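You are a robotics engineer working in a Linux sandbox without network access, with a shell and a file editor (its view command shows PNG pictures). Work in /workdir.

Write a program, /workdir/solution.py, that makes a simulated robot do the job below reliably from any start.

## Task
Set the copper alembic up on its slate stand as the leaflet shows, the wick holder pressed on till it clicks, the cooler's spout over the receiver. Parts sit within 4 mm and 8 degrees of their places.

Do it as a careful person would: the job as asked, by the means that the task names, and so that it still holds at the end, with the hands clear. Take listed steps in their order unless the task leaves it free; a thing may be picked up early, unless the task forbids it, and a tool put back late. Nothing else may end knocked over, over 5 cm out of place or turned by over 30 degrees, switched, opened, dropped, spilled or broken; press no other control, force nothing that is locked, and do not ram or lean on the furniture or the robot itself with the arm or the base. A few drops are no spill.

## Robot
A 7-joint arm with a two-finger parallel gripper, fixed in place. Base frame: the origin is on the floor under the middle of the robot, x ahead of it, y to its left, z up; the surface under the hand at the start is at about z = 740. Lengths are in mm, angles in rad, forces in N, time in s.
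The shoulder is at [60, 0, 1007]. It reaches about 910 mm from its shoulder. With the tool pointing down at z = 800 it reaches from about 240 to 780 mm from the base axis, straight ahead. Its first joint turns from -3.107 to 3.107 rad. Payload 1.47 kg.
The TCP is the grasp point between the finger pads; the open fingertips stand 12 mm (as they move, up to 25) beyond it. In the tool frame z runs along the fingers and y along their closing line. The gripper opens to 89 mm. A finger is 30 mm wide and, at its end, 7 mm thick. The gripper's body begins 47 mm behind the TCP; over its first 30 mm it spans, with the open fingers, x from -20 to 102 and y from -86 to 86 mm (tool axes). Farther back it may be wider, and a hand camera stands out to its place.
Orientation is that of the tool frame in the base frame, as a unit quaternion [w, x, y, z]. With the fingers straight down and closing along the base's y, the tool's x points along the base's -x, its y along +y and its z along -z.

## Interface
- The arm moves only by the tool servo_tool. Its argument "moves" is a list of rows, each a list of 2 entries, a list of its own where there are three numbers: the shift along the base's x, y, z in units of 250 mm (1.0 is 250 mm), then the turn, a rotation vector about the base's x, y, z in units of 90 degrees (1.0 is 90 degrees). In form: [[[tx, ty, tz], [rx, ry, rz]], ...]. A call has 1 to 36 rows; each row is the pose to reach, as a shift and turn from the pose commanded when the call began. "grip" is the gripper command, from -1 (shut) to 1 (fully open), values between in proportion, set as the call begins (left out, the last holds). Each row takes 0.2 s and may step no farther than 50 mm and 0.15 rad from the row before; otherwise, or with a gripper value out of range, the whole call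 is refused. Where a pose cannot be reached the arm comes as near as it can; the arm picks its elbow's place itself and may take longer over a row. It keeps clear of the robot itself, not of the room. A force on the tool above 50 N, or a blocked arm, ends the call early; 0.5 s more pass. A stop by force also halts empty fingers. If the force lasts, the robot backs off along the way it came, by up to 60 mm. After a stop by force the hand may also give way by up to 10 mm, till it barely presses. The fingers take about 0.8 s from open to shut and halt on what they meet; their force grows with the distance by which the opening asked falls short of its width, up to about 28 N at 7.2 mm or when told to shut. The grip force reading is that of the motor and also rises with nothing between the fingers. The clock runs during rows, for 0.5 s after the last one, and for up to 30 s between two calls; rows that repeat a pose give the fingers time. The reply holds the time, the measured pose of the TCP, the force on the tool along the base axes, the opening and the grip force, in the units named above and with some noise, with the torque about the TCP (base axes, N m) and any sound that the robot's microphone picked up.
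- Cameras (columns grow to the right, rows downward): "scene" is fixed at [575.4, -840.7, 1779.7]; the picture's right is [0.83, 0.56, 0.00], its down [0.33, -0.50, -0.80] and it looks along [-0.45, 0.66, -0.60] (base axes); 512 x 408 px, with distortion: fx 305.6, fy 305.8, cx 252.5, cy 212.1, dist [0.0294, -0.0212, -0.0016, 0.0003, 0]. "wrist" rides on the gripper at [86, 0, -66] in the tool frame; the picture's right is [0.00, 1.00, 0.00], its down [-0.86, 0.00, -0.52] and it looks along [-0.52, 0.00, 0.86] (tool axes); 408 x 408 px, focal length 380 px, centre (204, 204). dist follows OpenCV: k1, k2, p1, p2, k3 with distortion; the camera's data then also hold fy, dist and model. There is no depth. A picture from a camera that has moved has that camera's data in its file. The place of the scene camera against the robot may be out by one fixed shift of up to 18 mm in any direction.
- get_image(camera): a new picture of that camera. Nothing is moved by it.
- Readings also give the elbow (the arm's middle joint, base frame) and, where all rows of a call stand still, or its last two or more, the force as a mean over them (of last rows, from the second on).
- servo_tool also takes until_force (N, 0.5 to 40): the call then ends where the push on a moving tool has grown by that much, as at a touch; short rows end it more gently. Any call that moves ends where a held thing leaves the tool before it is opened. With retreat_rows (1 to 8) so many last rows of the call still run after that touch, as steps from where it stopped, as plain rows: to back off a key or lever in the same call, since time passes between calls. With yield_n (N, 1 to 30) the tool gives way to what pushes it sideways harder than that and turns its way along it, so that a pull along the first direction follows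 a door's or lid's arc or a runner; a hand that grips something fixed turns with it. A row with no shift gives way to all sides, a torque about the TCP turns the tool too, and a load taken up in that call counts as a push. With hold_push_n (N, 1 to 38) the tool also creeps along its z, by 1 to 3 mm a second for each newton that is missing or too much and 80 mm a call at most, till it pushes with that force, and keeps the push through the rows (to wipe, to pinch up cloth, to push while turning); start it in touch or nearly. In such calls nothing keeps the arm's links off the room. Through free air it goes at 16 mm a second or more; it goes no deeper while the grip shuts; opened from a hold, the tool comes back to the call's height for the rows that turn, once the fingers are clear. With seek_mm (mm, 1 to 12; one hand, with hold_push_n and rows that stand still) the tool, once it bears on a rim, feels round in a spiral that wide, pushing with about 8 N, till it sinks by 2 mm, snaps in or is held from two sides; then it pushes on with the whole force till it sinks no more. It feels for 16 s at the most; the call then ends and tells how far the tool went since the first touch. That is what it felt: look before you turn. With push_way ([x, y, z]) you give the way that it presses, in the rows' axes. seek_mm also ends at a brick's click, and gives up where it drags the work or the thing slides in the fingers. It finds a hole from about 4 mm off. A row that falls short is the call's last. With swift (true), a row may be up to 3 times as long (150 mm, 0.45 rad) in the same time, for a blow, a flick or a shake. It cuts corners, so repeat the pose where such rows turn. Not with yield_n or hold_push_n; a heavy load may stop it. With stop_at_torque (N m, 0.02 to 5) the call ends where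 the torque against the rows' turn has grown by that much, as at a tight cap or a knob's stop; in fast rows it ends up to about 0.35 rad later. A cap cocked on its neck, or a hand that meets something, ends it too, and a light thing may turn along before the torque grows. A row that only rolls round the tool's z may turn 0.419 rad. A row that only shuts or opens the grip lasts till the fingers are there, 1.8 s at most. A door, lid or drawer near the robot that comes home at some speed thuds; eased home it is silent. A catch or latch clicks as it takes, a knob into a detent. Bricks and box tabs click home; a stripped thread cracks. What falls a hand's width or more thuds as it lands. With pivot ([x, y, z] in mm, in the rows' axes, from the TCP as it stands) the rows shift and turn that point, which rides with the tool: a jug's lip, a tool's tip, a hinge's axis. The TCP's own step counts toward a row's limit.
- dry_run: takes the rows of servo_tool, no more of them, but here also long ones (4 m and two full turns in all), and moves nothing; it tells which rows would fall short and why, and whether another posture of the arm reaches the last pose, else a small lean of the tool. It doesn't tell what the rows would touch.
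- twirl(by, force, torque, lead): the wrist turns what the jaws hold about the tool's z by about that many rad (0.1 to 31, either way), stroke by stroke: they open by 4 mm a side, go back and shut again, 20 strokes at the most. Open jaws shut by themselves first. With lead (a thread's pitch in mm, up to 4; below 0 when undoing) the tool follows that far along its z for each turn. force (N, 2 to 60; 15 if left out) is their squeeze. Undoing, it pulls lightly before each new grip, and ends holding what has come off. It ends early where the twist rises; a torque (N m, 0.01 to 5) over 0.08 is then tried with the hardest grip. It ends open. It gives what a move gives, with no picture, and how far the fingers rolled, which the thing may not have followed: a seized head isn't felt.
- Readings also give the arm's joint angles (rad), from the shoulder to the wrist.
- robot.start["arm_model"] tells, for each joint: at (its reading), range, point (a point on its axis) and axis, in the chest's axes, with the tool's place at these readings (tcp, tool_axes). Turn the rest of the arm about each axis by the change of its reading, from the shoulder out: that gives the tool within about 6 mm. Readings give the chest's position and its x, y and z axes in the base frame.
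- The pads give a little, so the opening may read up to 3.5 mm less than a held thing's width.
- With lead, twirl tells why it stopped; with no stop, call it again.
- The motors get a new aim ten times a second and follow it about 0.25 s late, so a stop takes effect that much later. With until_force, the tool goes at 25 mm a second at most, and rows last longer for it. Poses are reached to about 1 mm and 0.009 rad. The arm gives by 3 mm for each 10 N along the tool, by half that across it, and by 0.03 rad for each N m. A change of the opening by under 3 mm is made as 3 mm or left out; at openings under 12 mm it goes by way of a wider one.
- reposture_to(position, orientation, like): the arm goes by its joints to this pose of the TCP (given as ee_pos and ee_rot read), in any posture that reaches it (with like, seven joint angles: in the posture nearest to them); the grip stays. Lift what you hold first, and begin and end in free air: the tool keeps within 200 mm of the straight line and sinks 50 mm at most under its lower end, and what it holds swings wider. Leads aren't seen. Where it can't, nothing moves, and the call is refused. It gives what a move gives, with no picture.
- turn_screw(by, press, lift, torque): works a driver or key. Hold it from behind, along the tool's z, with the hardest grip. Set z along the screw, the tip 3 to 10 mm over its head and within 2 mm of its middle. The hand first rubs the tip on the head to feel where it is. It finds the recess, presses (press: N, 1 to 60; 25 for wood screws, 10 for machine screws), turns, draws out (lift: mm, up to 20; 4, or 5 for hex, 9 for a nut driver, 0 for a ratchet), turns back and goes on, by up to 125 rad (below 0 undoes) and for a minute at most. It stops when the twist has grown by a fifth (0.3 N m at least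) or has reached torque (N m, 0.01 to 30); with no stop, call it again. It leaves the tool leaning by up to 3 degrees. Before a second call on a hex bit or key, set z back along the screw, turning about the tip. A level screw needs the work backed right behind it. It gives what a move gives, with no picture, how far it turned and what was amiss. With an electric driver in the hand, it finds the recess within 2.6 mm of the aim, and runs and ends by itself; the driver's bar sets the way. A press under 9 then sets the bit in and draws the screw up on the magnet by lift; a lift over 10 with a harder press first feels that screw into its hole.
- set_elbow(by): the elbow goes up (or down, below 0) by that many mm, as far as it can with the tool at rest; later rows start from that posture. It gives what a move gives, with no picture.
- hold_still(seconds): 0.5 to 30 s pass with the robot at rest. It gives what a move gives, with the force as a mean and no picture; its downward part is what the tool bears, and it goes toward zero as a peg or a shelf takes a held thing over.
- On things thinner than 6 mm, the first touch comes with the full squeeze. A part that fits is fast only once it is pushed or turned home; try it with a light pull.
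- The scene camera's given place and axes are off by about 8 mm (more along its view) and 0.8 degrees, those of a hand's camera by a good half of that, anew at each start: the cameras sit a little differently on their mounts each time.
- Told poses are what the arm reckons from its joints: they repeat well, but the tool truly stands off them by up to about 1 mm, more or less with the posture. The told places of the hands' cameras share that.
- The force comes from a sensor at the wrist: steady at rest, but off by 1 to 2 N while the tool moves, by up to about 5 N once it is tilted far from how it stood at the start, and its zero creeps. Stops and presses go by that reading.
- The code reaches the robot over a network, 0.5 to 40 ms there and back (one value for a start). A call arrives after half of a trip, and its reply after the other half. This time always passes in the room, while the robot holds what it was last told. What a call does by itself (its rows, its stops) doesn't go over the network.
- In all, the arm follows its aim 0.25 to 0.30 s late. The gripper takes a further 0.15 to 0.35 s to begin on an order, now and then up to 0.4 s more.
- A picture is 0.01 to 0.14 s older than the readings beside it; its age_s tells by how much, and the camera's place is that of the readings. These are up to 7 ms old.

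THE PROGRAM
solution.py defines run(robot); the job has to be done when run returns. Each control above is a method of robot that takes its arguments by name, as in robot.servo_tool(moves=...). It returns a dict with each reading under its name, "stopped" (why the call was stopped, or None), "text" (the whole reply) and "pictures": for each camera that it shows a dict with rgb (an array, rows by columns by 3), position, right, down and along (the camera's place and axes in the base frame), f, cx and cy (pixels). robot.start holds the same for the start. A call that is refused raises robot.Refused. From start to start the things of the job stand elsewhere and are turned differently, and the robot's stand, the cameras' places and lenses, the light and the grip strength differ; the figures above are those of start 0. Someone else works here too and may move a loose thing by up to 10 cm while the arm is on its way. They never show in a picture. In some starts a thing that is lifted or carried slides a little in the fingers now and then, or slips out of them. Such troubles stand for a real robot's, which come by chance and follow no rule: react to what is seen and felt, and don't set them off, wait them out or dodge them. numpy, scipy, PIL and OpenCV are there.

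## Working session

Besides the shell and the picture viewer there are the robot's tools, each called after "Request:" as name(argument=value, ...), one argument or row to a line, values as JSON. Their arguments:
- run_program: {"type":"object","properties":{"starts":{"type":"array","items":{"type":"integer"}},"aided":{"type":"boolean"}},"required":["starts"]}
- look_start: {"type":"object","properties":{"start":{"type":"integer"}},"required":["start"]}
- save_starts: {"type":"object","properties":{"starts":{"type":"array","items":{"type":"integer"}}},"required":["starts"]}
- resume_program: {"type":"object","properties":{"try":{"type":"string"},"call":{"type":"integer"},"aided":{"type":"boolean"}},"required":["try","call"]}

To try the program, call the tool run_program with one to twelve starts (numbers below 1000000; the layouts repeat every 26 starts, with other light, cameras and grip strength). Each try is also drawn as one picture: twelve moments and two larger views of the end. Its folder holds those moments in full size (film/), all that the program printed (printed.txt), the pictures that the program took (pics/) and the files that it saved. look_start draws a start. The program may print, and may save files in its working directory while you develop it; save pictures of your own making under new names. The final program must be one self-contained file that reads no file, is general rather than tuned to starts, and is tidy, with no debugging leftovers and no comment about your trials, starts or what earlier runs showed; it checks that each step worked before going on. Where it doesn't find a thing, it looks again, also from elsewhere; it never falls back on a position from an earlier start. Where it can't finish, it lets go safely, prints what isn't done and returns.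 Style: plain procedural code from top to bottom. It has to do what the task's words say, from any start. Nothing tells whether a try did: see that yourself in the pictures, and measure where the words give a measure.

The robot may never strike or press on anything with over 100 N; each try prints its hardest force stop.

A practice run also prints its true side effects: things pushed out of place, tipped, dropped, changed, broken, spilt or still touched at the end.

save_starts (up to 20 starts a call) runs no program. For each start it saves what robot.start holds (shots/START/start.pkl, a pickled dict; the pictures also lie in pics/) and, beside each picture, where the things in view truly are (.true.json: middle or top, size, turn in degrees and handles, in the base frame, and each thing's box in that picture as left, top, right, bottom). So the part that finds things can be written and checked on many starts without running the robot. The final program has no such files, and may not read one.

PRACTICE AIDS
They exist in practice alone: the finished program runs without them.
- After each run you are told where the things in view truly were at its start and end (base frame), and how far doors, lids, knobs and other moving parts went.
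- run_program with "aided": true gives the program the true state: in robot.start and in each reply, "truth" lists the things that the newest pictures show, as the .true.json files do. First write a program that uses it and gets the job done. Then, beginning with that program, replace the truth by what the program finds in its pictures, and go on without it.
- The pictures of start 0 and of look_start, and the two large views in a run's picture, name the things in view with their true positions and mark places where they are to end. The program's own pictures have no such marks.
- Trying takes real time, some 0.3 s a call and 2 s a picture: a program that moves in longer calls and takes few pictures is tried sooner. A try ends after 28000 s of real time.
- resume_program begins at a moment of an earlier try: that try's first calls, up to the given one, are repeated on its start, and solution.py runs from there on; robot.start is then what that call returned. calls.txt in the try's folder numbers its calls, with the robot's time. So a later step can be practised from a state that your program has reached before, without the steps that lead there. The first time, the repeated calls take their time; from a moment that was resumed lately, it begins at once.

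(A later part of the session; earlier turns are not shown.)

View /workdir/v/a.png

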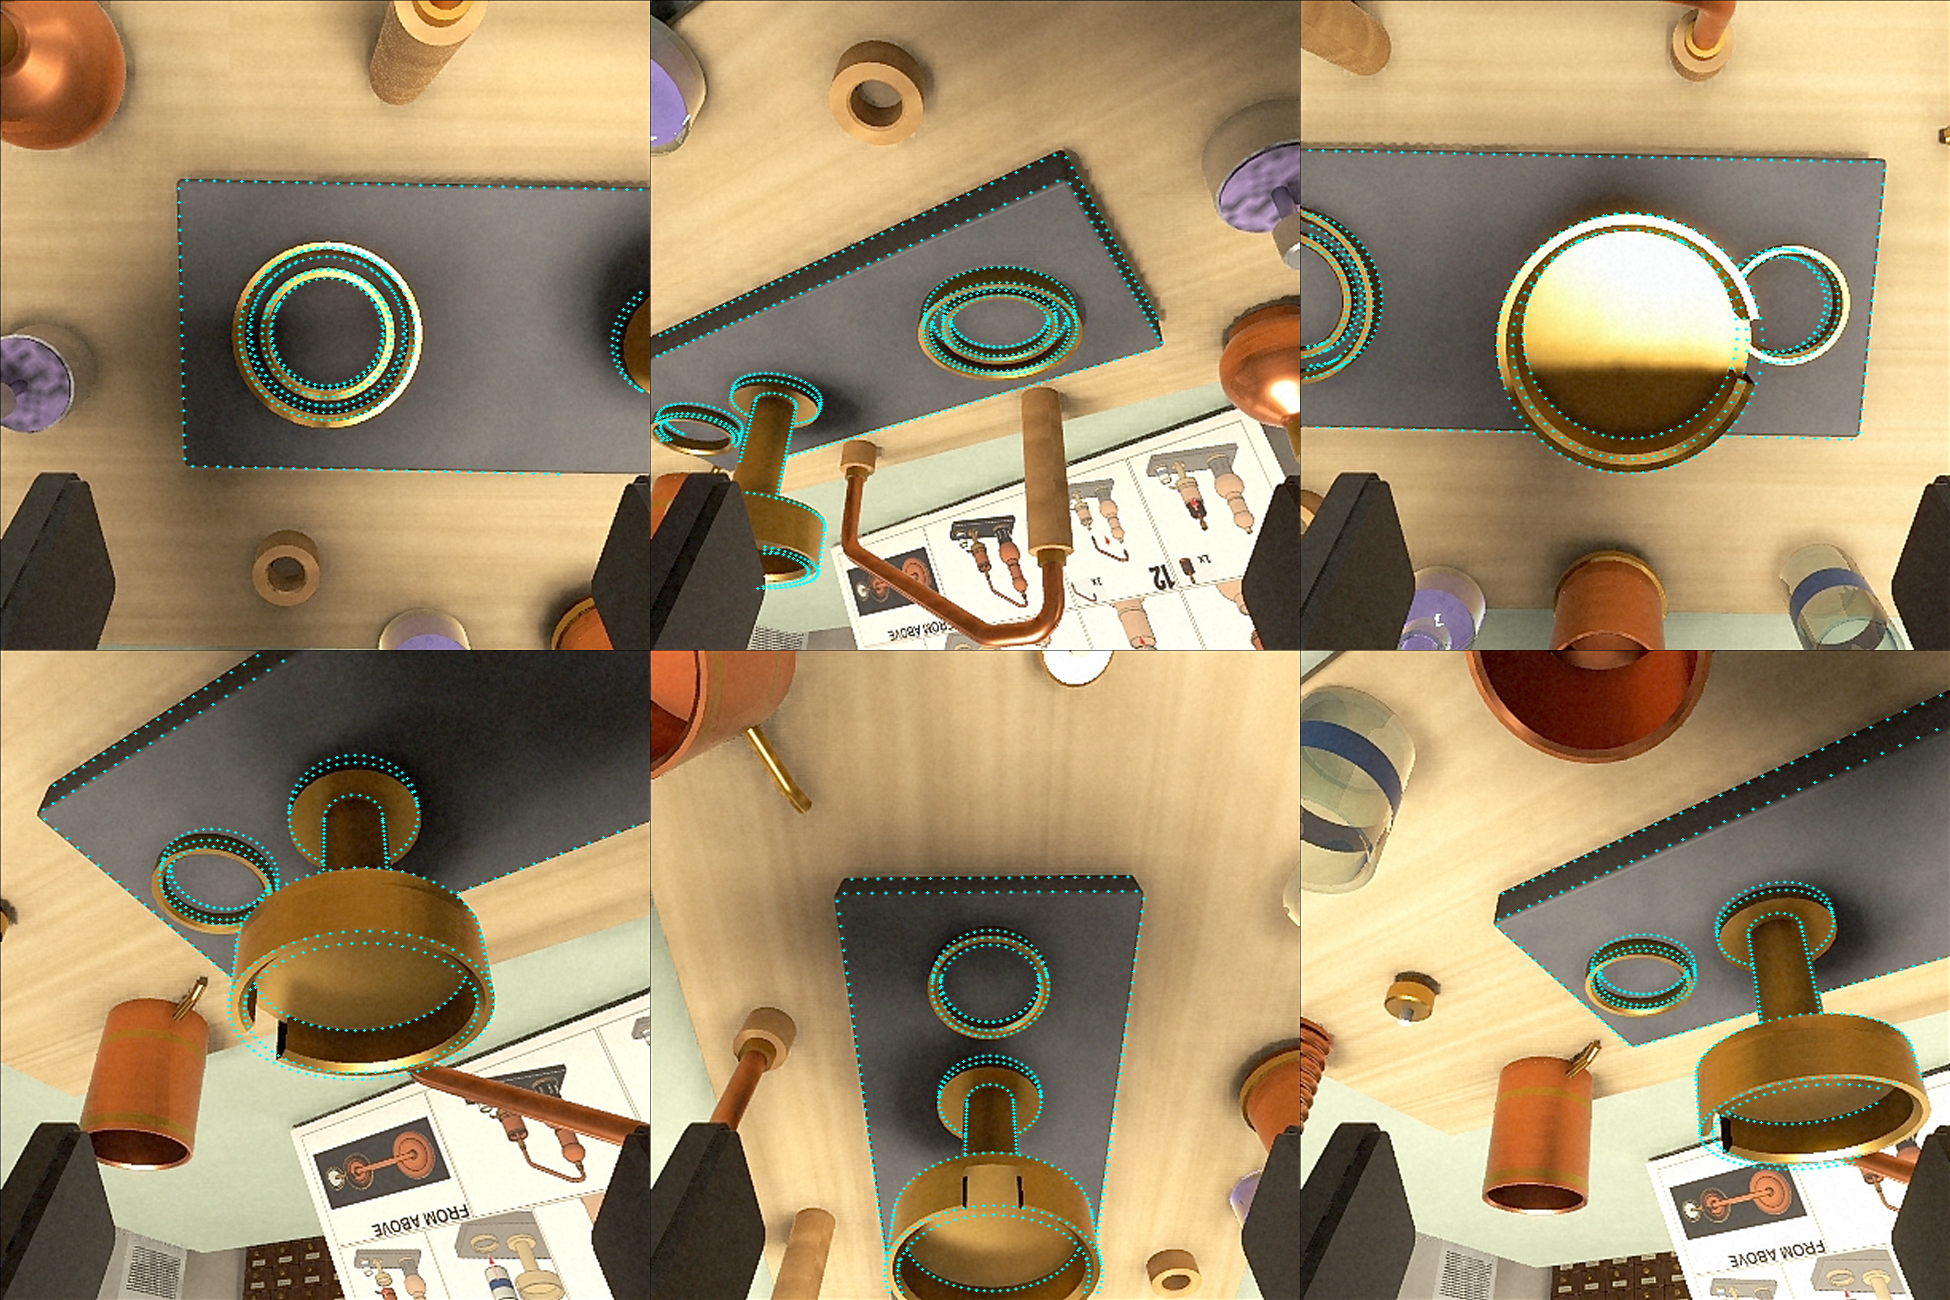

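```bash
cd /workdir && ls && wc -l src/*.py *.py && cat src/10_head.py src/20_shapes.py
```

```text
base.py
collect_body.py
crops.py
dev.py
devtail.py
mosaic.py
pics
runs
shots
solution.py
src
start0
tab.py
v
   86 src/10_head.py
  143 src/20_shapes.py
  180 src/30_see.py
  117 src/40_arm.py
  128 src/45_move.py
   53 base.py
   45 collect_body.py
   16 crops.py
   32 dev.py
   20 devtail.py
   17 mosaic.py
  396 solution.py
   13 tab.py
 1246 total
"""Sets the copper alembic up on its slate stand, part by part, in the order of the leaflet.

Everything is found with the wrist camera by fitting the parts' known shapes to the edges in
its pictures. Lengths are in mm; poses are 4 x 4 matrices in the base frame.
"""
from types import SimpleNamespace

import cv2
import numpy as np
from scipy import ndimage
from scipy.spatial.transform import Rotation

UP = np.array([0.0, 0.0, 1.0])
TABLE_Z = 740.0
BOARD_THICKNESS = 12.0
FULL_OPENING = 88.8
STRAIGHT_ELBOW = 0.6

job = SimpleNamespace()


class Trouble(Exception):
    """A step did not work out; the message says which."""


# ---------------------------------------------------------------- poses

def unit(v):
    return v / (np.linalg.norm(v, axis=-1, keepdims=True) + 1e-12)


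def pose(place=(0, 0, 0), turn=(0, 0, 0)):
    """Pose, or stack of poses, from places and rotation vectors."""
    place, turn = np.broadcast_arrays(np.asarray(place, float), np.asarray(turn, float))
    T = np.zeros(place.shape[:-1] + (4, 4))
    T[..., :3, :3] = Rotation.from_rotvec(turn.reshape(-1, 3).copy()).as_matrix().reshape(T[..., :3, :3].shape)
    T[..., :3, 3] = place
    T[..., 3, 3] = 1
    return T


def carry(T, points):
    """Points of a frame, expressed in the frame that T is given in."""
    points = np.asarray(points, float)
    moved = points @ np.swapaxes(T[..., :3, :3], -1, -2)
    return moved + (T[..., :3, 3] if points.ndim == 1 or T.ndim == 2 else T[..., None, :3, 3])


def shifted(T, by):
    T = T.copy()
    T[..., :3, 3] += by
    return T


def nudged(T, step, pivot):
    """T shifted by step[:3] and turned by step[3:] about the pivot."""
    return pose(pivot + step[:3], step[3:]) @ shifted(T, -pivot)


def turn_between(A, B):
    """Rotation vector, in base axes, that takes pose A's axes to B's."""
    return Rotation.from_matrix(B[..., :3, :3] @ np.swapaxes(A[..., :3, :3], -1, -2)).as_rotvec()


def angle_between(a, b):
    return np.arccos(np.clip((unit(a) * unit(b)).sum(-1), -1, 1))


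def tilt_of(T):
    return np.degrees(angle_between(T[..., :3, 2], UP))


def heading_of(T):
    return np.arctan2(T[..., 1, 0], T[..., 0, 0])


def leaning(lean, heading):
    """Rotation vectors that tip the vertical by lean toward the compass direction heading."""
    lean, heading = np.broadcast_arrays(lean, heading)
    return np.stack([-np.sin(heading) * lean, np.cos(heading) * lean, 0.0 * lean], -1)


def combinations(*ranges):
    return [a.ravel() for a in np.meshgrid(*ranges, indexing="ij")]


# ---------------------------------------------------------------- shapes

def piece(kind, **fields):
    empty = np.zeros((0, 3))
    blank = dict(skin=None, crease=empty, crease_way=empty, crease_normal=empty)
    return SimpleNamespace(kind=kind, **{**blank, **fields})


def turned(outline, at=(0, 0, 0)):
    """A lathe-turned piece. Its outline runs (radius, height) outward from the foot, up and back in;
    a word in it names the material from there on."""
    corners, materials = [], []
    for entry in outline:
        if isinstance(entry, str):
            material = entry
        else:
            corners.append(entry)
            materials.append(material)
    corners, materials = np.array(corners, float), np.array(materials[1:])
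    ways = np.diff(corners, axis=0)
    normals = unit(ways[:, ::-1] * [1, -1])
    sharp = (angle_between(normals[:-1], normals[1:]) > 0.55) | (materials[:-1] != materials[1:])
    blend = np.r_[normals[:1], unit(normals[:-1] + normals[1:]), normals[-1:]]
    is_crease = np.r_[True, sharp, True]
    rows, smooth, row_materials = [], [], []
    for i, way in enumerate(ways):
        count = int(np.ceil(np.linalg.norm(way) / 2.2))
        share = (np.arange(count)[:, None] + 0.5) / count
        first, last = (normals[i] if is_crease[j] else blend[j] for j in (i, i + 1))
        rows.append(np.c_[corners[i] + share * way, unit(first + share * (last - first))])
        smooth += [True] * (count - 1) + [not is_crease[i + 1]]
        row_materials += [materials[i]] * count
    rows = np.concatenate(rows)

    def spun(flat, count):
        turn = np.arange(count) * 2 * np.pi / count
        r, z = np.broadcast_arrays(flat[..., :1], flat[..., 1:] + 0 * turn)
        return np.stack([r * np.cos(turn), r * np.sin(turn), z], -1)

    circles = [(corners[i], blend[i], max(16, int(2.2 * corners[i, 0])))
               for i in np.flatnonzero(is_crease & (corners[:, 0] > 1))]
    section = np.zeros((int(corners[:, 1].max() * 4) + 3, int(corners[:, 0].max() * 4) + 3), np.uint8)
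    cv2.fillPoly(section, [np.rint(corners * 4).astype(np.int32)], 1)
    around = 48 if corners[:, 0].max() > 12 else 24
    return piece("turned", at=np.array(at, float), corners=corners, section=section,
                 skin=spun(rows[:, :2], around) + at, skin_normal=spun(rows[:, 2:], around),
                 smooth=np.array(smooth[:-1]), materials=np.array(row_materials),
                 crease=np.concatenate([spun(c, n) for c, _, n in circles]) + at,
                 crease_way=np.concatenate([np.cross(UP, spun(np.array([1.0, 0]), n)) for _, _, n in circles]),
                 crease_normal=np.concatenate([spun(b, n) for _, b, n in circles]))


def tube(material, radius, path):
    """A thin tube along a path of (x, z) points."""
    path = np.array(path, float)
    run = np.r_[0, np.cumsum(np.linalg.norm(np.diff(path, axis=0), axis=1))]
    at = np.linspace(1, run[-1] - 1, int(run[-1] / 2))
    centres = np.c_[np.interp(at, run, path[:, 0]), 0 * at, np.interp(at, run, path[:, 1])]
    across = np.cross(unit(np.gradient(centres, axis=0)), [0, 1, 0])
    turn = np.arange(16)[:, None] * np.pi / 8
    normals = across[:, None] * np.cos(turn) + np.sin(turn) * [0, 1, 0]
    return piece("tube", centres=centres, radius=radius, skin=centres[:, None] + radius * normals, skin_normal=normals,
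                 smooth=np.zeros(len(at) - 1, bool), materials=np.full(len(at), material))


def slab(low, high):
    """A box, seen by its top and bottom edges."""
    low, high = np.array(low, float), np.array(high, float)
    points, ways, normals = [], [], []
    for long, side, level in zip(*combinations([0, 1], [0, 1], [0, 1])):
        line = np.tile([low, high][level], (int((high - low)[long] / 5), 1))
        line[:, long] = np.linspace(low[long] + 3, high[long] - 3, len(line))
        line[:, 1 - long] = [low, high][side][1 - long]
        points.append(line)
        ways.append(0 * line + np.eye(3)[long])
        normals.append(0 * line + unit(np.eye(3)[1 - long] * (2 * side - 1) + UP))
    return piece("slab", low=low, high=high, crease=np.concatenate(points), crease_way=np.concatenate(ways),
                 crease_normal=np.concatenate(normals))


def is_inside(shape, points):
    if shape.kind == "slab":
        return ((points > shape.low) & (points < shape.high)).all(-1)
    local = points - shape.at
    rows, columns = shape.section.shape
    r = np.minimum(np.hypot(local[..., 0], local[..., 1]) * 4 + 0.5, columns - 1).astype(int)
    z = np.clip(local[..., 2] * 4 + 0.5, -1, rows - 1).astype(int)
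    return shape.section[z, r] > 0


def is_hidden(model, points, eye):
    """Which points (model frame) the model's own solid hides from the eye."""
    hidden = np.zeros(len(points), bool)
    rays = unit(eye - points)
    for shape in model.pieces:
        if shape.kind == "tube":
            continue
        if shape.kind == "slab":
            centre, size, stride = (shape.low + shape.high) / 2, np.linalg.norm(shape.high - shape.low) / 2, 25
            steps = np.array([1.5, 4, 9, 20, 45])
        else:
            radius, height = shape.corners.max(0)
            foot = shape.corners[:, 1].min()
            centre, size = shape.at + UP * (height + foot) / 2, np.hypot(radius, (height - foot) / 2)
            steps = np.arange(0, 2 * size, 1.4)
        nearest = ((centre - points) * rays).sum(1)
        miss = np.linalg.norm(centre - points - nearest[:, None] * rays, axis=1)
        test = np.flatnonzero((miss < size) & (nearest > -size) & ~hidden)
        begin = np.maximum(nearest[test] - size, 0)[:, None]
        samples = points[test, None] + (begin + steps)[..., None] * rays[test, None]
        hidden[test] = is_inside(shape, samples).any(1)
    return hidden


def visible_edges(model, eye):
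    """Points on the creases and outlines that the eye (model frame) sees, each with the normal
    of the plane through the eye that touches the edge there."""
    points, planes, normals = [], [], []
    for shape in model.pieces:
        across = unit(np.cross(shape.crease_way, shape.crease - eye))
        points.append(shape.crease)
        planes.append(across * np.where((across * shape.crease_normal).sum(1, keepdims=True) < 0, -1, 1))
        normals.append(shape.crease_normal)
        if shape.skin is None:
            continue
        facing = ((eye - shape.skin) * shape.skin_normal).sum(2)
        for axis in (0, 1):
            beside = np.roll(facing, -1, axis)
            flips = facing * beside < 0
            if axis == 0:
                flips &= np.r_[shape.smooth, False][:, None]
            i, j = np.nonzero(flips)
            k, m = (i + 1, j) if axis == 0 else (i, (j + 1) % facing.shape[1])
            share = (facing[i, j] / (facing[i, j] - beside[i, j]))[:, None]
            normal = unit(shape.skin_normal[i, j] * (1 - share) + shape.skin_normal[k, m] * share)
            points.append(shape.skin[i, j] * (1 - share) + shape.skin[k, m] * share)
            planes.append(normal)
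            normals.append(normal)
    points, planes, normals = (np.concatenate(a) for a in (points, planes, normals))
    seen = ~is_hidden(model, points + 0.5 * normals, eye)
    return points[seen], planes[seen]
```

```bash
cd /workdir && cat src/30_see.py src/40_arm.py
```

```text
# ---------------------------------------------------------------- pictures

def make_view(picture):
    """A wrist picture with its colour gradients and the pose that the camera was told to have."""
    rgb = picture["rgb"].astype(np.float32) / 255
    told = pose(picture["position"])
    told[:3, :3] = Rotation.from_matrix(np.c_[picture["right"], picture["down"], picture["along"]]).as_matrix()
    mix = np.array([[0.33, 0.33, 0.33], [2.0, -2.0, 0], [0.75, 0.75, -1.5]], np.float32)
    channels = cv2.GaussianBlur(rgb @ mix.T, (0, 0), 0.7)
    level = cv2.GaussianBlur(channels[..., 0], (0, 0), 4)[..., None] + 0.08
    return SimpleNamespace(rgb=rgb, told=told, f=picture["f"], middle=np.array([picture["cx"], picture["cy"]]) - 0.5,
                           across=cv2.Scharr(channels, -1, 1, 0) / (32 * level),
                           downward=cv2.Scharr(channels, -1, 0, 1) / (32 * level),
                           tool=told @ np.linalg.inv(job.mount), opening=job.opening)


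def camera_of(view):
    return view.told @ job.mount_error


def project(view, points):
    """Pixel places and depths of points."""
    camera = camera_of(view)
    local = (points - camera[:3, 3]) @ camera[:3, :3]
    depth = np.maximum(local[..., 2], 1)
    return view.middle + view.f * local[..., :2] / depth[..., None], depth


def sample(image, pixels):
    flat = pixels.reshape(-1, 2).astype(np.float32)
    padded = np.resize(flat, (len(flat) // 512 + 1, 512, 2)) if len(flat) else np.zeros((1, 1, 2), np.float32)
    values = cv2.remap(image, padded, None, cv2.INTER_LINEAR)
    return values.reshape((-1,) + image.shape[2:])[:len(flat)].reshape(pixels.shape[:-1] + image.shape[2:])


def open_pixels(view):
    """1 where the picture shows the room, 0 on the fingers and along its border."""
    mask = np.zeros(view.rgb.shape[:2], np.uint8)
    mask[3:-3, 3:-3] = 1
    tip, half = fingertip(view.opening), view.opening / 2
    for side in (-1, 1):
        for thick, ahead, behind in ((8, 1, 14), (15, -11, 60)):
            corners = np.stack(combinations([-17, 17], side * np.array([half - 1.2, half + thick]),
                                            [tip + ahead, tip - behind]), 1)
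            pixels = project(view, carry(view.tool, corners))[0]
            cv2.fillConvexPoly(mask, cv2.convexHull(np.rint(pixels).astype(np.int32)), 0)
    return mask


def edge_evidence(model, T, view, others, reach, most=260):
    """For the model's edge points in a view: the edge strength along each point's normal, in half
    pixels up to reach either way, and how many pixels a shift of each point moves its edge."""
    camera = camera_of(view)
    eye = camera[:3, 3]
    points, planes = visible_edges(model, carry(np.linalg.inv(T), eye))
    every = np.linspace(0, len(points) - 1, min(most, len(points))).astype(int)
    points, planes = carry(T, points[every]), planes[every] @ T[:3, :3].T
    pixels, depth = project(view, points)
    keep = sample(view.open, pixels) > 0
    for other, at in others:
        back = np.linalg.inv(at)
        keep[keep] = ~is_hidden(other, carry(back, points[keep] + 0.7 * planes[keep]), carry(back, eye))
    points, planes, pixels, depth = points[keep], planes[keep], pixels[keep], depth[keep]
    flat = planes @ camera[:3, :2]
    normals = unit(flat)
    probes = pixels[:, None] + np.arange(-2 * reach, 2 * reach + 1)[:, None] / 2 * normals[:, None]
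    across, downward = sample(view.across, probes), sample(view.downward, probes)
    nx, ny = (normals[:, None, k, None].astype(np.float32) for k in (0, 1))
    crossing = np.linalg.norm(across * nx + downward * ny, axis=2)
    lengthwise = np.linalg.norm(across * ny - downward * nx, axis=2)
    strength = np.maximum(crossing - 0.7 * lengthwise, 0)
    gain = planes * (view.f / depth / np.linalg.norm(flat, axis=1))[:, None]
    return SimpleNamespace(points=points, gain=gain, strength=strength / (strength + 0.06), pixels=pixels,
                           normals=normals, view=view)


def rigid_gain(evidence, pivot):
    """Pixels by which each edge moves for a small shift and turn about the pivot."""
    return np.c_[evidence.gain, np.cross(evidence.points - pivot, evidence.gain)]


def nearest_peaks(strength, spread):
    """Offset in pixels and strength of the likeliest edge along each normal."""
    middle = strength.shape[1] // 2
    before, here, after = strength[:, :-2], strength[:, 1:-1], strength[:, 2:]
    offsets = (np.arange(1, 2 * middle) - middle) / 2
    merit = here * ((here >= before) & (here > after)) * np.exp(-0.5 * (offsets / spread) ** 2)
    rows, best = np.arange(len(here)), merit.argmax(1)
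    a, b, c = before[rows, best], here[rows, best], after[rows, best]
    return offsets[best] + np.clip((c - a) / (2 * np.maximum(2 * b - a - c, 1e-6)), -0.5, 0.5) / 2, merit[rows, best]


def best_guess(strength, gain, spread, start):
    """The step, within about spread of start, that lays the edges on the strongest gradients."""
    random = np.random.default_rng(0)
    middle = strength.shape[1] // 2
    rows = np.arange(len(strength))[:, None] * strength.shape[1]
    mean, covariance = start, np.diag(spread ** 2)
    for blur in (4.0, 3.0, 2.0, 1.5, 1.0, 0.7):
        soft = cv2.GaussianBlur(strength, (0, 0), sigmaX=blur, sigmaY=0.01)
        soft -= soft.mean(1, keepdims=True)
        soft[:, [0, -1]] = 0
        steps = random.multivariate_normal(mean, covariance, 300, method="eigh")
        steps[0] = mean
        columns = np.clip(2 * gain @ steps.T + middle + 0.5, 0, 2 * middle).astype(int)
        merit = soft.ravel()[rows + columns].mean(0) - 0.002 * (((steps - start) / spread) ** 2).sum(1)
        elite = steps[np.argsort(-merit)[:25]]
        mean, covariance = elite[:8].mean(0), 1.2 * np.cov(elite.T) + np.diag((0.04 * spread) ** 2)
    return mean


def least_squares(strength, gain, spread, start, width):
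    """The step that best lays the edges on their nearest peaks, held loosely to start."""
    offsets, merit = nearest_peaks(strength, width)
    step = np.zeros(len(spread))
    for _ in range(4):
        weights = merit / (1 + ((offsets - gain @ step) / (0.45 * width)) ** 2) ** 2 * 0.5
        step = np.linalg.solve(gain.T @ (gain * weights[:, None]) + np.diag(spread ** -2.0),
                               gain.T @ (weights * offsets) + start / spread ** 2)
    return step


def edge_support(strength):
    """How much stronger the gradient is on the model's edges than beside them."""
    middle = strength.shape[1] // 2
    if len(strength) < 15:
        return 0.0
    return float((strength[:, middle - 1:middle + 2].max(1) - 0.6 * strength.mean(1)).mean())


def fit(model, T, views, spread, others=(), axes=None, rounds=(10, 6, -2, -1.5, -1.2)):
    """Fits a model's pose to the edges in the views. The pose may change by about spread (three
    shifts, three turns, along the given axes). A round is a search so many pixels wide or, when
    negative, a fine adjustment. Returns the pose and its edge support."""
    start, spread = T, np.maximum(np.array(spread, float), 1e-5)
    basis = np.kron(np.eye(2), np.eye(3) if axes is None else axes)
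    for k, width in enumerate(rounds):
        pivot = carry(T, model.middle)
        evidence = [edge_evidence(model, T, view, others, max(width, 4), 140 if width > 0 else 320) for view in views]
        strength = np.concatenate([e.strength for e in evidence])
        if len(strength) < 15:
            return T, 0.0
        gain = np.concatenate([rigid_gain(e, pivot) for e in evidence]) @ basis
        if width > 0:
            step = best_guess(strength, gain, spread * (1 if k == 0 else 0.5), np.zeros(6))
        else:
            home = np.r_[carry(start, model.middle) - pivot, turn_between(T, start)] @ basis
            step = least_squares(strength, gain, spread, home, -width)
        T = nudged(T, basis @ step, pivot)
    return T, edge_support(np.concatenate([edge_evidence(model, T, view, others, 4).strength for view in views]))


def calibrate(things, views, rounds):
    """Fits the camera's seat on the hand together with the poses of level things, given as
    (model, pose) pairs. Returns their poses."""
    poses = [T for _, T in things]
    spread = np.r_[[4.0] * 3, [0.008] * 3, np.tile([4, 4, 2, 1e-4, 1e-4, 0.02], len(things))]
    for k, width in enumerate(rounds):
        strength, gain = [], []
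        for n, (model, _) in enumerate(things):
            for view in views:
                evidence = edge_evidence(model, poses[n], view, (), max(width, 4), 150 if width > 0 else 700)
                camera = camera_of(view)
                rows = np.zeros((len(evidence.points), len(spread)))
                rows[:, :6] = -rigid_gain(evidence, camera[:3, 3]) @ np.kron(np.eye(2), camera[:3, :3])
                rows[:, 6 * n + 6:6 * n + 12] = rigid_gain(evidence, carry(poses[n], model.middle))
                strength.append(evidence.strength)
                gain.append(rows)
        strength, gain = np.concatenate(strength), np.concatenate(gain)
        home = np.zeros(len(spread))
        if width > 0:
            step = best_guess(strength, gain, spread * 0.7 ** k, home)
        else:
            home[:6] = -np.r_[job.mount_error[:3, 3], turn_between(np.eye(4), job.mount_error)]
            step = least_squares(strength, gain, spread, home, -width)
        job.mount_error = job.mount_error @ pose(step[:3], step[3:6])
        poses = [nudged(T, step[6 * n + 6:6 * n + 12], carry(T, things[n][0].middle)) for n, T in enumerate(poses)]
    return poses


# ---------------------------------------------------------------- arm and hand geometry

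def arm_frames(q):
    """Tool pose, joint axes and joint points for each row of joint angles."""
    arm = job.arm
    R = np.tile(job.chest[:3, :3], (len(q), 1, 1))
    t = np.tile(job.chest[:3, 3], (len(q), 1))
    axes, points = np.zeros((2, len(q), 7, 3))
    for j in range(7):
        K = np.cross(np.eye(3), arm.axis[j])
        angle = (q[:, j] - arm.at[j])[:, None, None]
        axes[:, j], points[:, j] = R @ arm.axis[j], R @ arm.point[j] + t
        R = R @ (np.eye(3) + np.sin(angle) * K + (1 - np.cos(angle)) * (K @ K))
        t = points[:, j] - R @ arm.point[j]
    T = np.tile(np.eye(4), (len(q), 1, 1))
    T[:, :3, :3], T[:, :3, 3] = R @ arm.tool_axes.T, R @ arm.tcp + t
    return T, axes, points


def solve_arm(tools, near=None):
    """Joint angles for tool poses, elbow up or close to near, and whether each pose is reached."""
    goal, along = tools[:, :3, 3], tools[:, :3, 2]
    low, high = job.arm.range.T + [[0.1], [-0.1]]
    low[3] = STRAIGHT_ELBOW
    if near is None:
        wrist = goal - 200 * along - job.shoulder
        q = np.tile([0, 0.1, 0, 1.9, 0, 1.1, 0], (len(tools), 1))
        q[:, 0] = np.arctan2(wrist[:, 1], wrist[:, 0])
    else:
        q = np.broadcast_to(near, (len(tools), 7)).copy()
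    rounds = 24 if near is None else 10
    for k in range(rounds):
        T, axes, points = arm_frames(q)
        z = T[:, :3, 2]
        error = np.c_[(goal - T[:, :3, 3]) / 300, np.cross(z, along)]
        swing = axes - (axes * z[:, None]).sum(2, keepdims=True) * z[:, None]
        J = np.concatenate([np.cross(axes, T[:, None, :3, 3] - points) / 300, swing], 2)
        Jt = J.transpose(0, 2, 1)
        pull = -q * [0, 0, 0.4, 0, 0.1, 0, 0] * (near is None and k < rounds - 6)
        rest = error[..., None] - Jt @ pull[..., None]
        step = pull + (J @ np.linalg.solve(Jt @ J + 1e-3 * np.eye(6), rest))[..., 0]
        step *= np.minimum(1, 0.4 / (np.abs(step).max(1, keepdims=True) + 1e-9))
        q[:, :6] = np.clip(q + step, low, high)[:, :6]
    T = arm_frames(q)[0]
    x = tools[:, :3, 0]
    q[:, 6] += np.arctan2((x * T[:, :3, 1]).sum(1), (x * T[:, :3, 0]).sum(1))
    miss = np.linalg.norm(goal - T[:, :3, 3], axis=1) + 200 * angle_between(T[:, :3, 2], along)
    reached = (miss < 1.5) & (np.abs(q[:, 6]) < high[6] - 0.1)
    q[:, 6] = np.clip(q[:, 6], low[6], high[6])
    return q, reached


def fingertip(opening):
    """How far the fingertips stand beyond the TCP; the fingers swing on 55 mm links."""
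    return np.sqrt(55.0 ** 2 - (opening / 2 - 8.9) ** 2) - 30


def hand_balls(opening):
    """Balls (x, y, z, radius) in the tool frame that fill the fingers, and the rest of the hand."""
    tip, half = fingertip(opening), opening / 2
    fingers = [(x, half + 3.5, tip - back, 3.5) for x in (-12, -6, 0, 6, 12) for back in (3.5, 9, 16, 24, 32)]
    fingers += [(x, half + 7, tip - back, 6.5) for x in (-9, 0, 9) for back in (17, 27, 37)]
    fingers += [(x, half + 9, tip - 50, 10) for x in (-6, 6)]
    fingers += [(0, half + 22, tip - 62, 10), (0, half + 33, tip - 75, 10), (0, half + 22, tip - 88, 10)]
    fingers += [(0, half / 2 + 12, tip / 2 - 52, 10)]
    fingers += [(x, -y, z, r) for x, y, z, r in fingers]
    body = [(x, y, -58, 11) for x in (-11, 11) for y in (-40, -20, 0, 20, 40)]
    body += [(0, y, z, r) for z, r, wide in ((-80, 28, 24), (-110, 34, 14)) for y in (-wide, wide)]
    body += [(0, 0, z, 43) for z in (-145, -180, -215, -248)]
    body += [(93, 0, -83, 24), (68, 0, -100, 12), (48, 0, -114, 12)]
    return np.array(fingers), np.array(body, float)


def distance_to(points, obstacles):
    """Distance from each point to the table or the nearest obstacle."""
    flat = points.reshape(-1, 3)
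    nearest = flat[:, 2] - TABLE_Z
    for kind, T, size in obstacles:
        local = (flat - T[:3, 3]) @ T[:3, :3]
        if kind == "ball":
            distance = np.linalg.norm(local, axis=1) - size[0]
        else:
            if kind == "rod":
                local = np.c_[np.hypot(local[:, 0], local[:, 1]), local[:, 2]]
            over = np.abs(local) - size
            outside = np.maximum(over, 0)
            distance = np.sqrt((outside * outside).sum(1)) + np.minimum(over.max(1), 0)
        nearest = np.minimum(nearest, distance)
    return nearest.reshape(points.shape[:-1])


def ball_room(tools, balls, obstacles):
    return (distance_to(carry(tools, balls[:, :3]), obstacles) - balls[:, 3]).min(1)


def hand_room(tools, opening, obstacles):
    """Smallest gap between the hand and the obstacles; the hand's body keeps a margin of its own."""
    fingers, body = hand_balls(opening)
    return ball_room(tools, np.r_[fingers, body + [0, 0, 0, 3]], obstacles)


def arm_room(q, obstacles):
    """Smallest gap between the arm's links and the obstacles, less a margin for the elbow's freedom."""
    _, axes, points = arm_frames(q)
    wrist, elbow = points[:, 4], points[:, 3]
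    bend = wrist - 190 * axes[:, 4]
    links = [wrist, (2 * wrist + bend) / 3, (wrist + 2 * bend) / 3, bend, (bend + elbow) / 2, elbow,
             (elbow + job.shoulder) / 2, wrist + 30 * axes[:, 5], wrist - 30 * axes[:, 5]]
    return distance_to(np.stack(links, 1), obstacles).min(1) - 65


def clear_of_robot(tools):
    """Whether the hand keeps away from the robot's own column."""
    points = carry(tools, [(0, 0, 0), (93, 0, -83), (0, 0, -120), (0, 0, -248)])
    return np.linalg.norm((points - job.shoulder)[..., :2], axis=2).min(1) > 165
```

```bash
cd /workdir && cat src/45_move.py collect_body.py devtail.py dev.py tab.py
```

```text
# ---------------------------------------------------------------- moving

def take_readings(reply):
    w, x, y, z = reply["ee_rot"]
    job.tool = pose(reply["ee_pos"], Rotation.from_quat([x, y, z, w]).as_rotvec())
    job.q = np.array(reply["joint angles"], float)
    job.opening = reply["opening"]
    job.force = np.array(reply["wrist_force"], float)
    return reply


def servo(poses, **options):
    """One call that leads the tool through the poses, reckoned from where it is measured to be."""
    shifts = (poses[:, :3, 3] - job.tool[:3, 3]) / 250
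    turns = turn_between(job.tool, poses) / (np.pi / 2)
    moves = [[s.tolist(), t.tolist()] for s, t in zip(shifts, turns)]
    return take_readings(job.robot.servo_tool(moves=moves, **options))


def straight(start, end, stride=40.0):
    """Poses along the straight way from start to end, one for each row."""
    shift, turn = end[:3, 3] - start[:3, 3], turn_between(start, end)
    count = int(np.clip(np.ceil(max(np.linalg.norm(shift) / stride, np.linalg.norm(turn) / 0.12)), 1, 34))
    share = np.arange(1, count + 1)[:, None] / count
    return pose(start[:3, 3] + share * shift, share * turn) @ shifted(start, -start[:3, 3])


def glide(goal, stride=40.0, **options):
    return servo(straight(job.tool, goal, stride), **options)


def off_by(goal):
    return np.linalg.norm(goal[:3, 3] - job.tool[:3, 3]) + 100 * np.linalg.norm(turn_between(job.tool, goal))


def grip_value(opening):
    return float(np.clip(2 * opening / FULL_OPENING - 1, -1, 1))


def set_opening(opening):
    return take_readings(job.robot.servo_tool(moves=[[[0, 0, 0], [0, 0, 0]]], grip=grip_value(opening)))


def joint_path(corners):
    """Joint angles along straight joint moves through the corners, a row's length apart."""
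    path = [corners[0][None]]
    for a, b in zip(corners, corners[1:]):
        T = arm_frames(np.linspace(a, b, 13))[0]
        shift = np.linalg.norm(np.diff(T[:, :3, 3], axis=0), axis=1).max()
        turn = np.linalg.norm(turn_between(T[:-1], T[1:]), axis=1).max()
        count = int(np.ceil(12 * max(shift / 36, turn / 0.125, 1e-3)))
        path.append(np.linspace(a, b, count + 1)[1:])
    return np.concatenate(path)


def path_is_free(path, obstacles):
    """Whether hand, load and arm keep their distance; near its ends a path may be as close as they are."""
    path = np.r_[path, (path[1:] + path[:-1]) / 2]
    tools = arm_frames(path)[0]
    room = np.minimum(hand_room(tools, job.opening, obstacles), arm_room(path, obstacles) + 20)
    if job.held:
        room = np.minimum(room, ball_room(tools @ job.in_hand, MODELS[job.held].balls, obstacles))
    needed = np.full(len(path), 25.0)
    for end in (0, len(path) // 2):
        away = np.linalg.norm(tools[:, :3, 3] - tools[end, :3, 3], axis=1)
        needed = np.minimum(needed, room[end] - 2 + 0.15 * away)
    return (room >= needed).all() and clear_of_robot(tools).sum() >= len(path) - 2


def route(goal_q):
    """Corners of the shortest free one of some joint paths that rise, cross over and come down; or None."""
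    obstacles = obstacles_without(job.held)
    ends = np.stack([job.q, goal_q])
    tools = arm_frames(ends)[0]
    outward = unit((tools[:, :3, 3] - job.shoulder) * [1, 1, 0])
    routes = [list(ends)]
    for height in (0, 35, 70, 120, 180, 250, 330):
        rise = tools[:, 2, 3].max() + height - tools[:, 2, 3]
        above = solve_arm(shifted(tools, rise[:, None] * UP), ends)[0]
        routes.append([job.q, above[0], above[1], goal_q])
        for inward in (90, 200):
            drawn_in = solve_arm(shifted(tools, rise[:, None] * UP - inward * outward), above)[0]
            routes.append([job.q, above[0], drawn_in[0], drawn_in[1], above[1], goal_q])
            routes.append([job.q, drawn_in[0], drawn_in[1], goal_q])
    paths = [joint_path(corners) for corners in routes]
    places = [arm_frames(path)[0][:, :3, 3] for path in paths]
    lengths = [np.linalg.norm(np.diff(p, axis=0), axis=1).sum() + p[:, 2].max() for p in places]
    for i in np.argsort(lengths):
        if path_is_free(paths[i], obstacles):
            return routes[i]
    return None


def swing_to(goal, goal_q):
    """Moves by the joints to a pose, or along the same way by rows where that is refused."""
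    x, y, z, w = Rotation.from_matrix(goal[:3, :3]).as_quat().tolist()
    try:
        reply = take_readings(job.robot.reposture_to(position=goal[:3, 3].tolist(), orientation=[w, x, y, z],
                                                     like=goal_q.tolist()))
    except job.robot.Refused:
        poses = arm_frames(joint_path([job.q, goal_q])[1:])[0]
        poses[-1] = goal
        for rows in np.array_split(poses, 1 + len(poses) // 16):
            reply = servo(np.r_[straight(job.tool, rows[0]), rows[1:]][:36])
            if reply["stopped"] or off_by(rows[-1]) > 8:
                return False
    return not reply["stopped"] and off_by(goal) < 8


def travel(goal, goal_q):
    """Goes to a tool pose through free air; tells whether it got there."""
    for _ in range(2):
        corners = route(goal_q)
        if corners is None:
            return False
        stops = [corners[0]]
        for corner in corners[1:]:
            change = np.abs(corner - stops[-1])
            if change.max() > 0.03:
                stops.extend(np.linspace(stops[-1], corner, 2 + int(change[:6].max() / 1.1))[1:])
        legs = [(arm_frames(q[None])[0][0], q) for q in stops[1:-1]] + [(goal, goal_q)]
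        if all(swing_to(*leg) and still_held() for leg in legs):
            return True
        if not still_held():
            return False
    return False


def still_held(): return True
def obstacles_without(name): return [o for n,o in job.obs if n!=name]
def take_picture(tag):
    r=job.robot.get_image(camera='wrist'); r['name']=tag; r['tool']=job.tool.copy(); return r
def look_at(point, distance, heading, slant=32.0, name=None):
    wished = carry(pose(turn=leaning(np.radians(slant), heading)), UP)
    slants, headings, rolls, scales = combinations(np.radians([slant, 18, 48]), heading + np.radians(np.arange(0, 360, 30)),
                                                   np.radians(np.arange(0, 360, 45)), [1, 1.3, 1.7])
    cameras = pose(point, leaning(slants, headings)) @ pose((scales * distance)[:, None] * UP, (headings + rolls + np.pi/2)[:, None] * UP) @ pose(turn=[np.pi, 0, 0])
    tools = cameras @ np.linalg.inv(job.mount)
    q, reached = solve_arm(tools)
    cost = (2 * angle_between(-cameras[:, :3, 2], wished) + 2.5 * (scales - 1) + 0.5 * angle_between(-tools[:, :3, 2], UP)
            + 0.12 * np.abs(q - job.q).sum(1))
    best = [i for i in np.argsort(cost) if reached[i]][:200]
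    obstacles = obstacles_without(None)
    free = (hand_room(tools[best], job.opening, obstacles) > 25) & (arm_room(q[best], obstacles) > 10) & clear_of_robot(tools[best])
    for i in np.array(best)[free][:4]:
        if travel(tools[i], q[i]):
            print(name,np.abs(job.q-q[i]).max().round(2),round(off_by(tools[i]),1),round(cost[i],2),end='; ')
            return take_picture(name)
        print('travel failed',name,np.round(q[i],2),job.q)
def run(robot):
    job.robot=robot; d=robot.start; take_readings(d); job.held=None
    job.arm=SimpleNamespace(**{k:np.array(v,float) for k,v in d['arm_model'].items()}); job.arm.axis=unit(job.arm.axis)
    job.chest=pose(d['chest position']); job.shoulder=carry(job.chest,job.arm.point[0])
    c=d['pictures']['wrist']; C=np.eye(4); C[:3,:3]=Rotation.from_matrix(np.c_[c['right'],c['down'],c['along']]).as_matrix(); C[:3,3]=c['position']
    job.mount=np.linalg.inv(job.tool)@C
    T={t['name'].split()[-1]:t for t in d['truth'] if 'size' in t}
    B=pose(np.array(T['pipe']['centre'])*[1,1,0]+[-78,-70,752],[0,0,-np.pi/4])
    job.obs=[('b',('box',B,np.array([480,260,105.]))),('l',('box',B@pose([0,400,0]),np.array([330,130,260.]))),('p',('box',B@pose([5,105,0]),np.array([80,15,130.])))]
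    for a in (-0.5,0,0.5):
        look_at(np.array([60+560*np.cos(.75+a),560*np.sin(.75+a),752]),560,.75+a+np.pi,20,'sweep')
    for k,u in enumerate((330,110,-110,-330)):
        for h in (-135,-15,105)[::1 if k%2 else -1]:
            r=look_at(carry(B,[u,15,15]),400,np.radians(h),28,'survey')
            if r:
                for t in r['truth']:
                    if 'size' in t: T[t['name'].split()[-1]]=t
                    elif t['name'].split()[-1] not in T: print(t)
    for h in (0,120,240): look_at(carry(B,[0,10,40]),270,np.radians(h),32,'stand')
    job.obs=job.obs[1:]+[(n,('ball',pose(t['centre']),[np.linalg.norm(t['size'][1:])/2])) for n,t in T.items() if n not in('stand','board','leaflet','pipe')]+[('s',('box',B@pose([0,10,0]),np.array([140,55,100.])))]
    for n,t in T.items():
        if t['tilt']:
            c=np.array(t['centre']); a=np.arctan2(c[1],c[0]-60)+np.pi
            for h,s in ((0,10),(-1.3,32),(1.3,32)): look_at(c,150+t['size'][2]/2,a+h,s,n)


class _Log:
    def __init__(self, robot):
        self._r = robot; self.start = robot.start; self.Refused = robot.Refused; self.log = [('start', {}, robot.start)]
    def __getattr__(self, name):
        f = getattr(self._r, name)
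        def call(**kw):
            try: r = f(**kw)
            except self._r.Refused as e:
                self.log.append((name, kw, {'refused': str(e), 'text': 'REFUSED ' + str(e)})); raise
            self.log.append((name, kw, r))
            return r
        return call
_run = run
def run(robot):
    import pickle
    L = _Log(robot)
    try: _run(L)
    finally: pickle.dump(L.log, open('log.pkl', 'wb'))
import pickle,glob,time,sys,re
def _src(pat): return ''.join(open(f).read() for f in sorted(glob.glob('/workdir/src/'+pat)))
exec(compile(_src('*.py'),'all','exec'))
def load(run):
    L=pickle.load(open(f'/workdir/runs/{run}/log.pkl','rb')); d=L[0][2]
    job.arm=SimpleNamespace(**{k:np.array(v,float) for k,v in d['arm_model'].items()}); job.arm.axis=unit(job.arm.axis)
    job.chest=pose(d['chest position']); job.shoulder=carry(job.chest,job.arm.point[0])
    take_readings(d); job.mount=np.eye(4); job.mount_error=np.eye(4); job.held=None
    job.mount=np.linalg.inv(job.tool)@make_view(d['pictures']['wrist']).told
    V=[];T={}
    for i,(n,k,r) in enumerate(L):
        if 'ee_pos' in r: take_readings(r)
        for t in r.get('truth',[]):
            if 'size' in t: T.setdefault(t['name'].split()[-1],t)
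        if n=='get_image' and 'wrist' in r['pictures']:
            v=make_view(r['pictures']['wrist']); v.name=r.get('name'); v.truth={t['name'].split()[-1]:t for t in r.get('truth',[])}; v.open=open_pixels(v); v.call=i; V.append(v)
    return V,T
def remask(V):
    for v in V: v.open=open_pixels(v)
def overlay(view,things,centre=None,half=None,size=500,dots=True):
    if centre is None: u,s=np.array([203.5,203.5]),204
    else: u,z=project(view,np.array(centre,float)); s=half*view.f/z
    k=size/(2*s); M=np.array([[1/k,0,u[0]-s],[0,1/k,u[1]-s]])
    im=cv2.warpAffine((view.rgb[:,:,::-1]**0.75*255).astype('u1'),M,(size,size),flags=cv2.INTER_CUBIC|cv2.WARP_INVERSE_MAP)
    for m,T in things:
        e=edge_evidence(m,T,view,(),2,3000)
        for p in (e.pixels-u+s)*k: cv2.circle(im,(int(p[0]*8),int(p[1]*8)),8,(255,255,0),-1,cv2.LINE_AA,3)
    return im
def grid(ims,n,path='/workdir/v/a.png'):
    ims=list(ims); ims+=[ims[0]*0]*(-len(ims)%n); cv2.imwrite(path,np.vstack([np.hstack(ims[i:i+n]) for i in range(0,len(ims),n)]))
def mk(*pieces,middle=(0,0,0)): return SimpleNamespace(pieces=list(pieces),middle=np.array(middle,float))
np.set_printoptions(precision=2,suppress=True,linewidth=170)
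import json,pickle,numpy as np
def load(s):
    d=pickle.load(open(f'shots/{s}/start.pkl','rb'))
    T={}
    for c in ('scene','wrist'):
        for t in json.load(open(f'shots/{s}/pics/000_{c}.true.json'))['things']: T[t['name']]=t
    return d,T
if __name__=='__main__':
  for s in range(26):
    d,T=load(s)
    p=T.get('swan neck pipe')
    print('==',s,d['ee_pos'],'cam',d['pictures']['scene']['position'],'pipe',p and (p['centre'],p['yaw']), 'missing', 11-sum(1 for n in T if 'alembic' not in n))
    print('     ',[(n.split()[-1],[int(x) for x in t['centre']],t['tilt']) for n,t in T.items() if (t['tilt'] or t['foot_top_z'][0]<750) and 'alembic' not in n])
```

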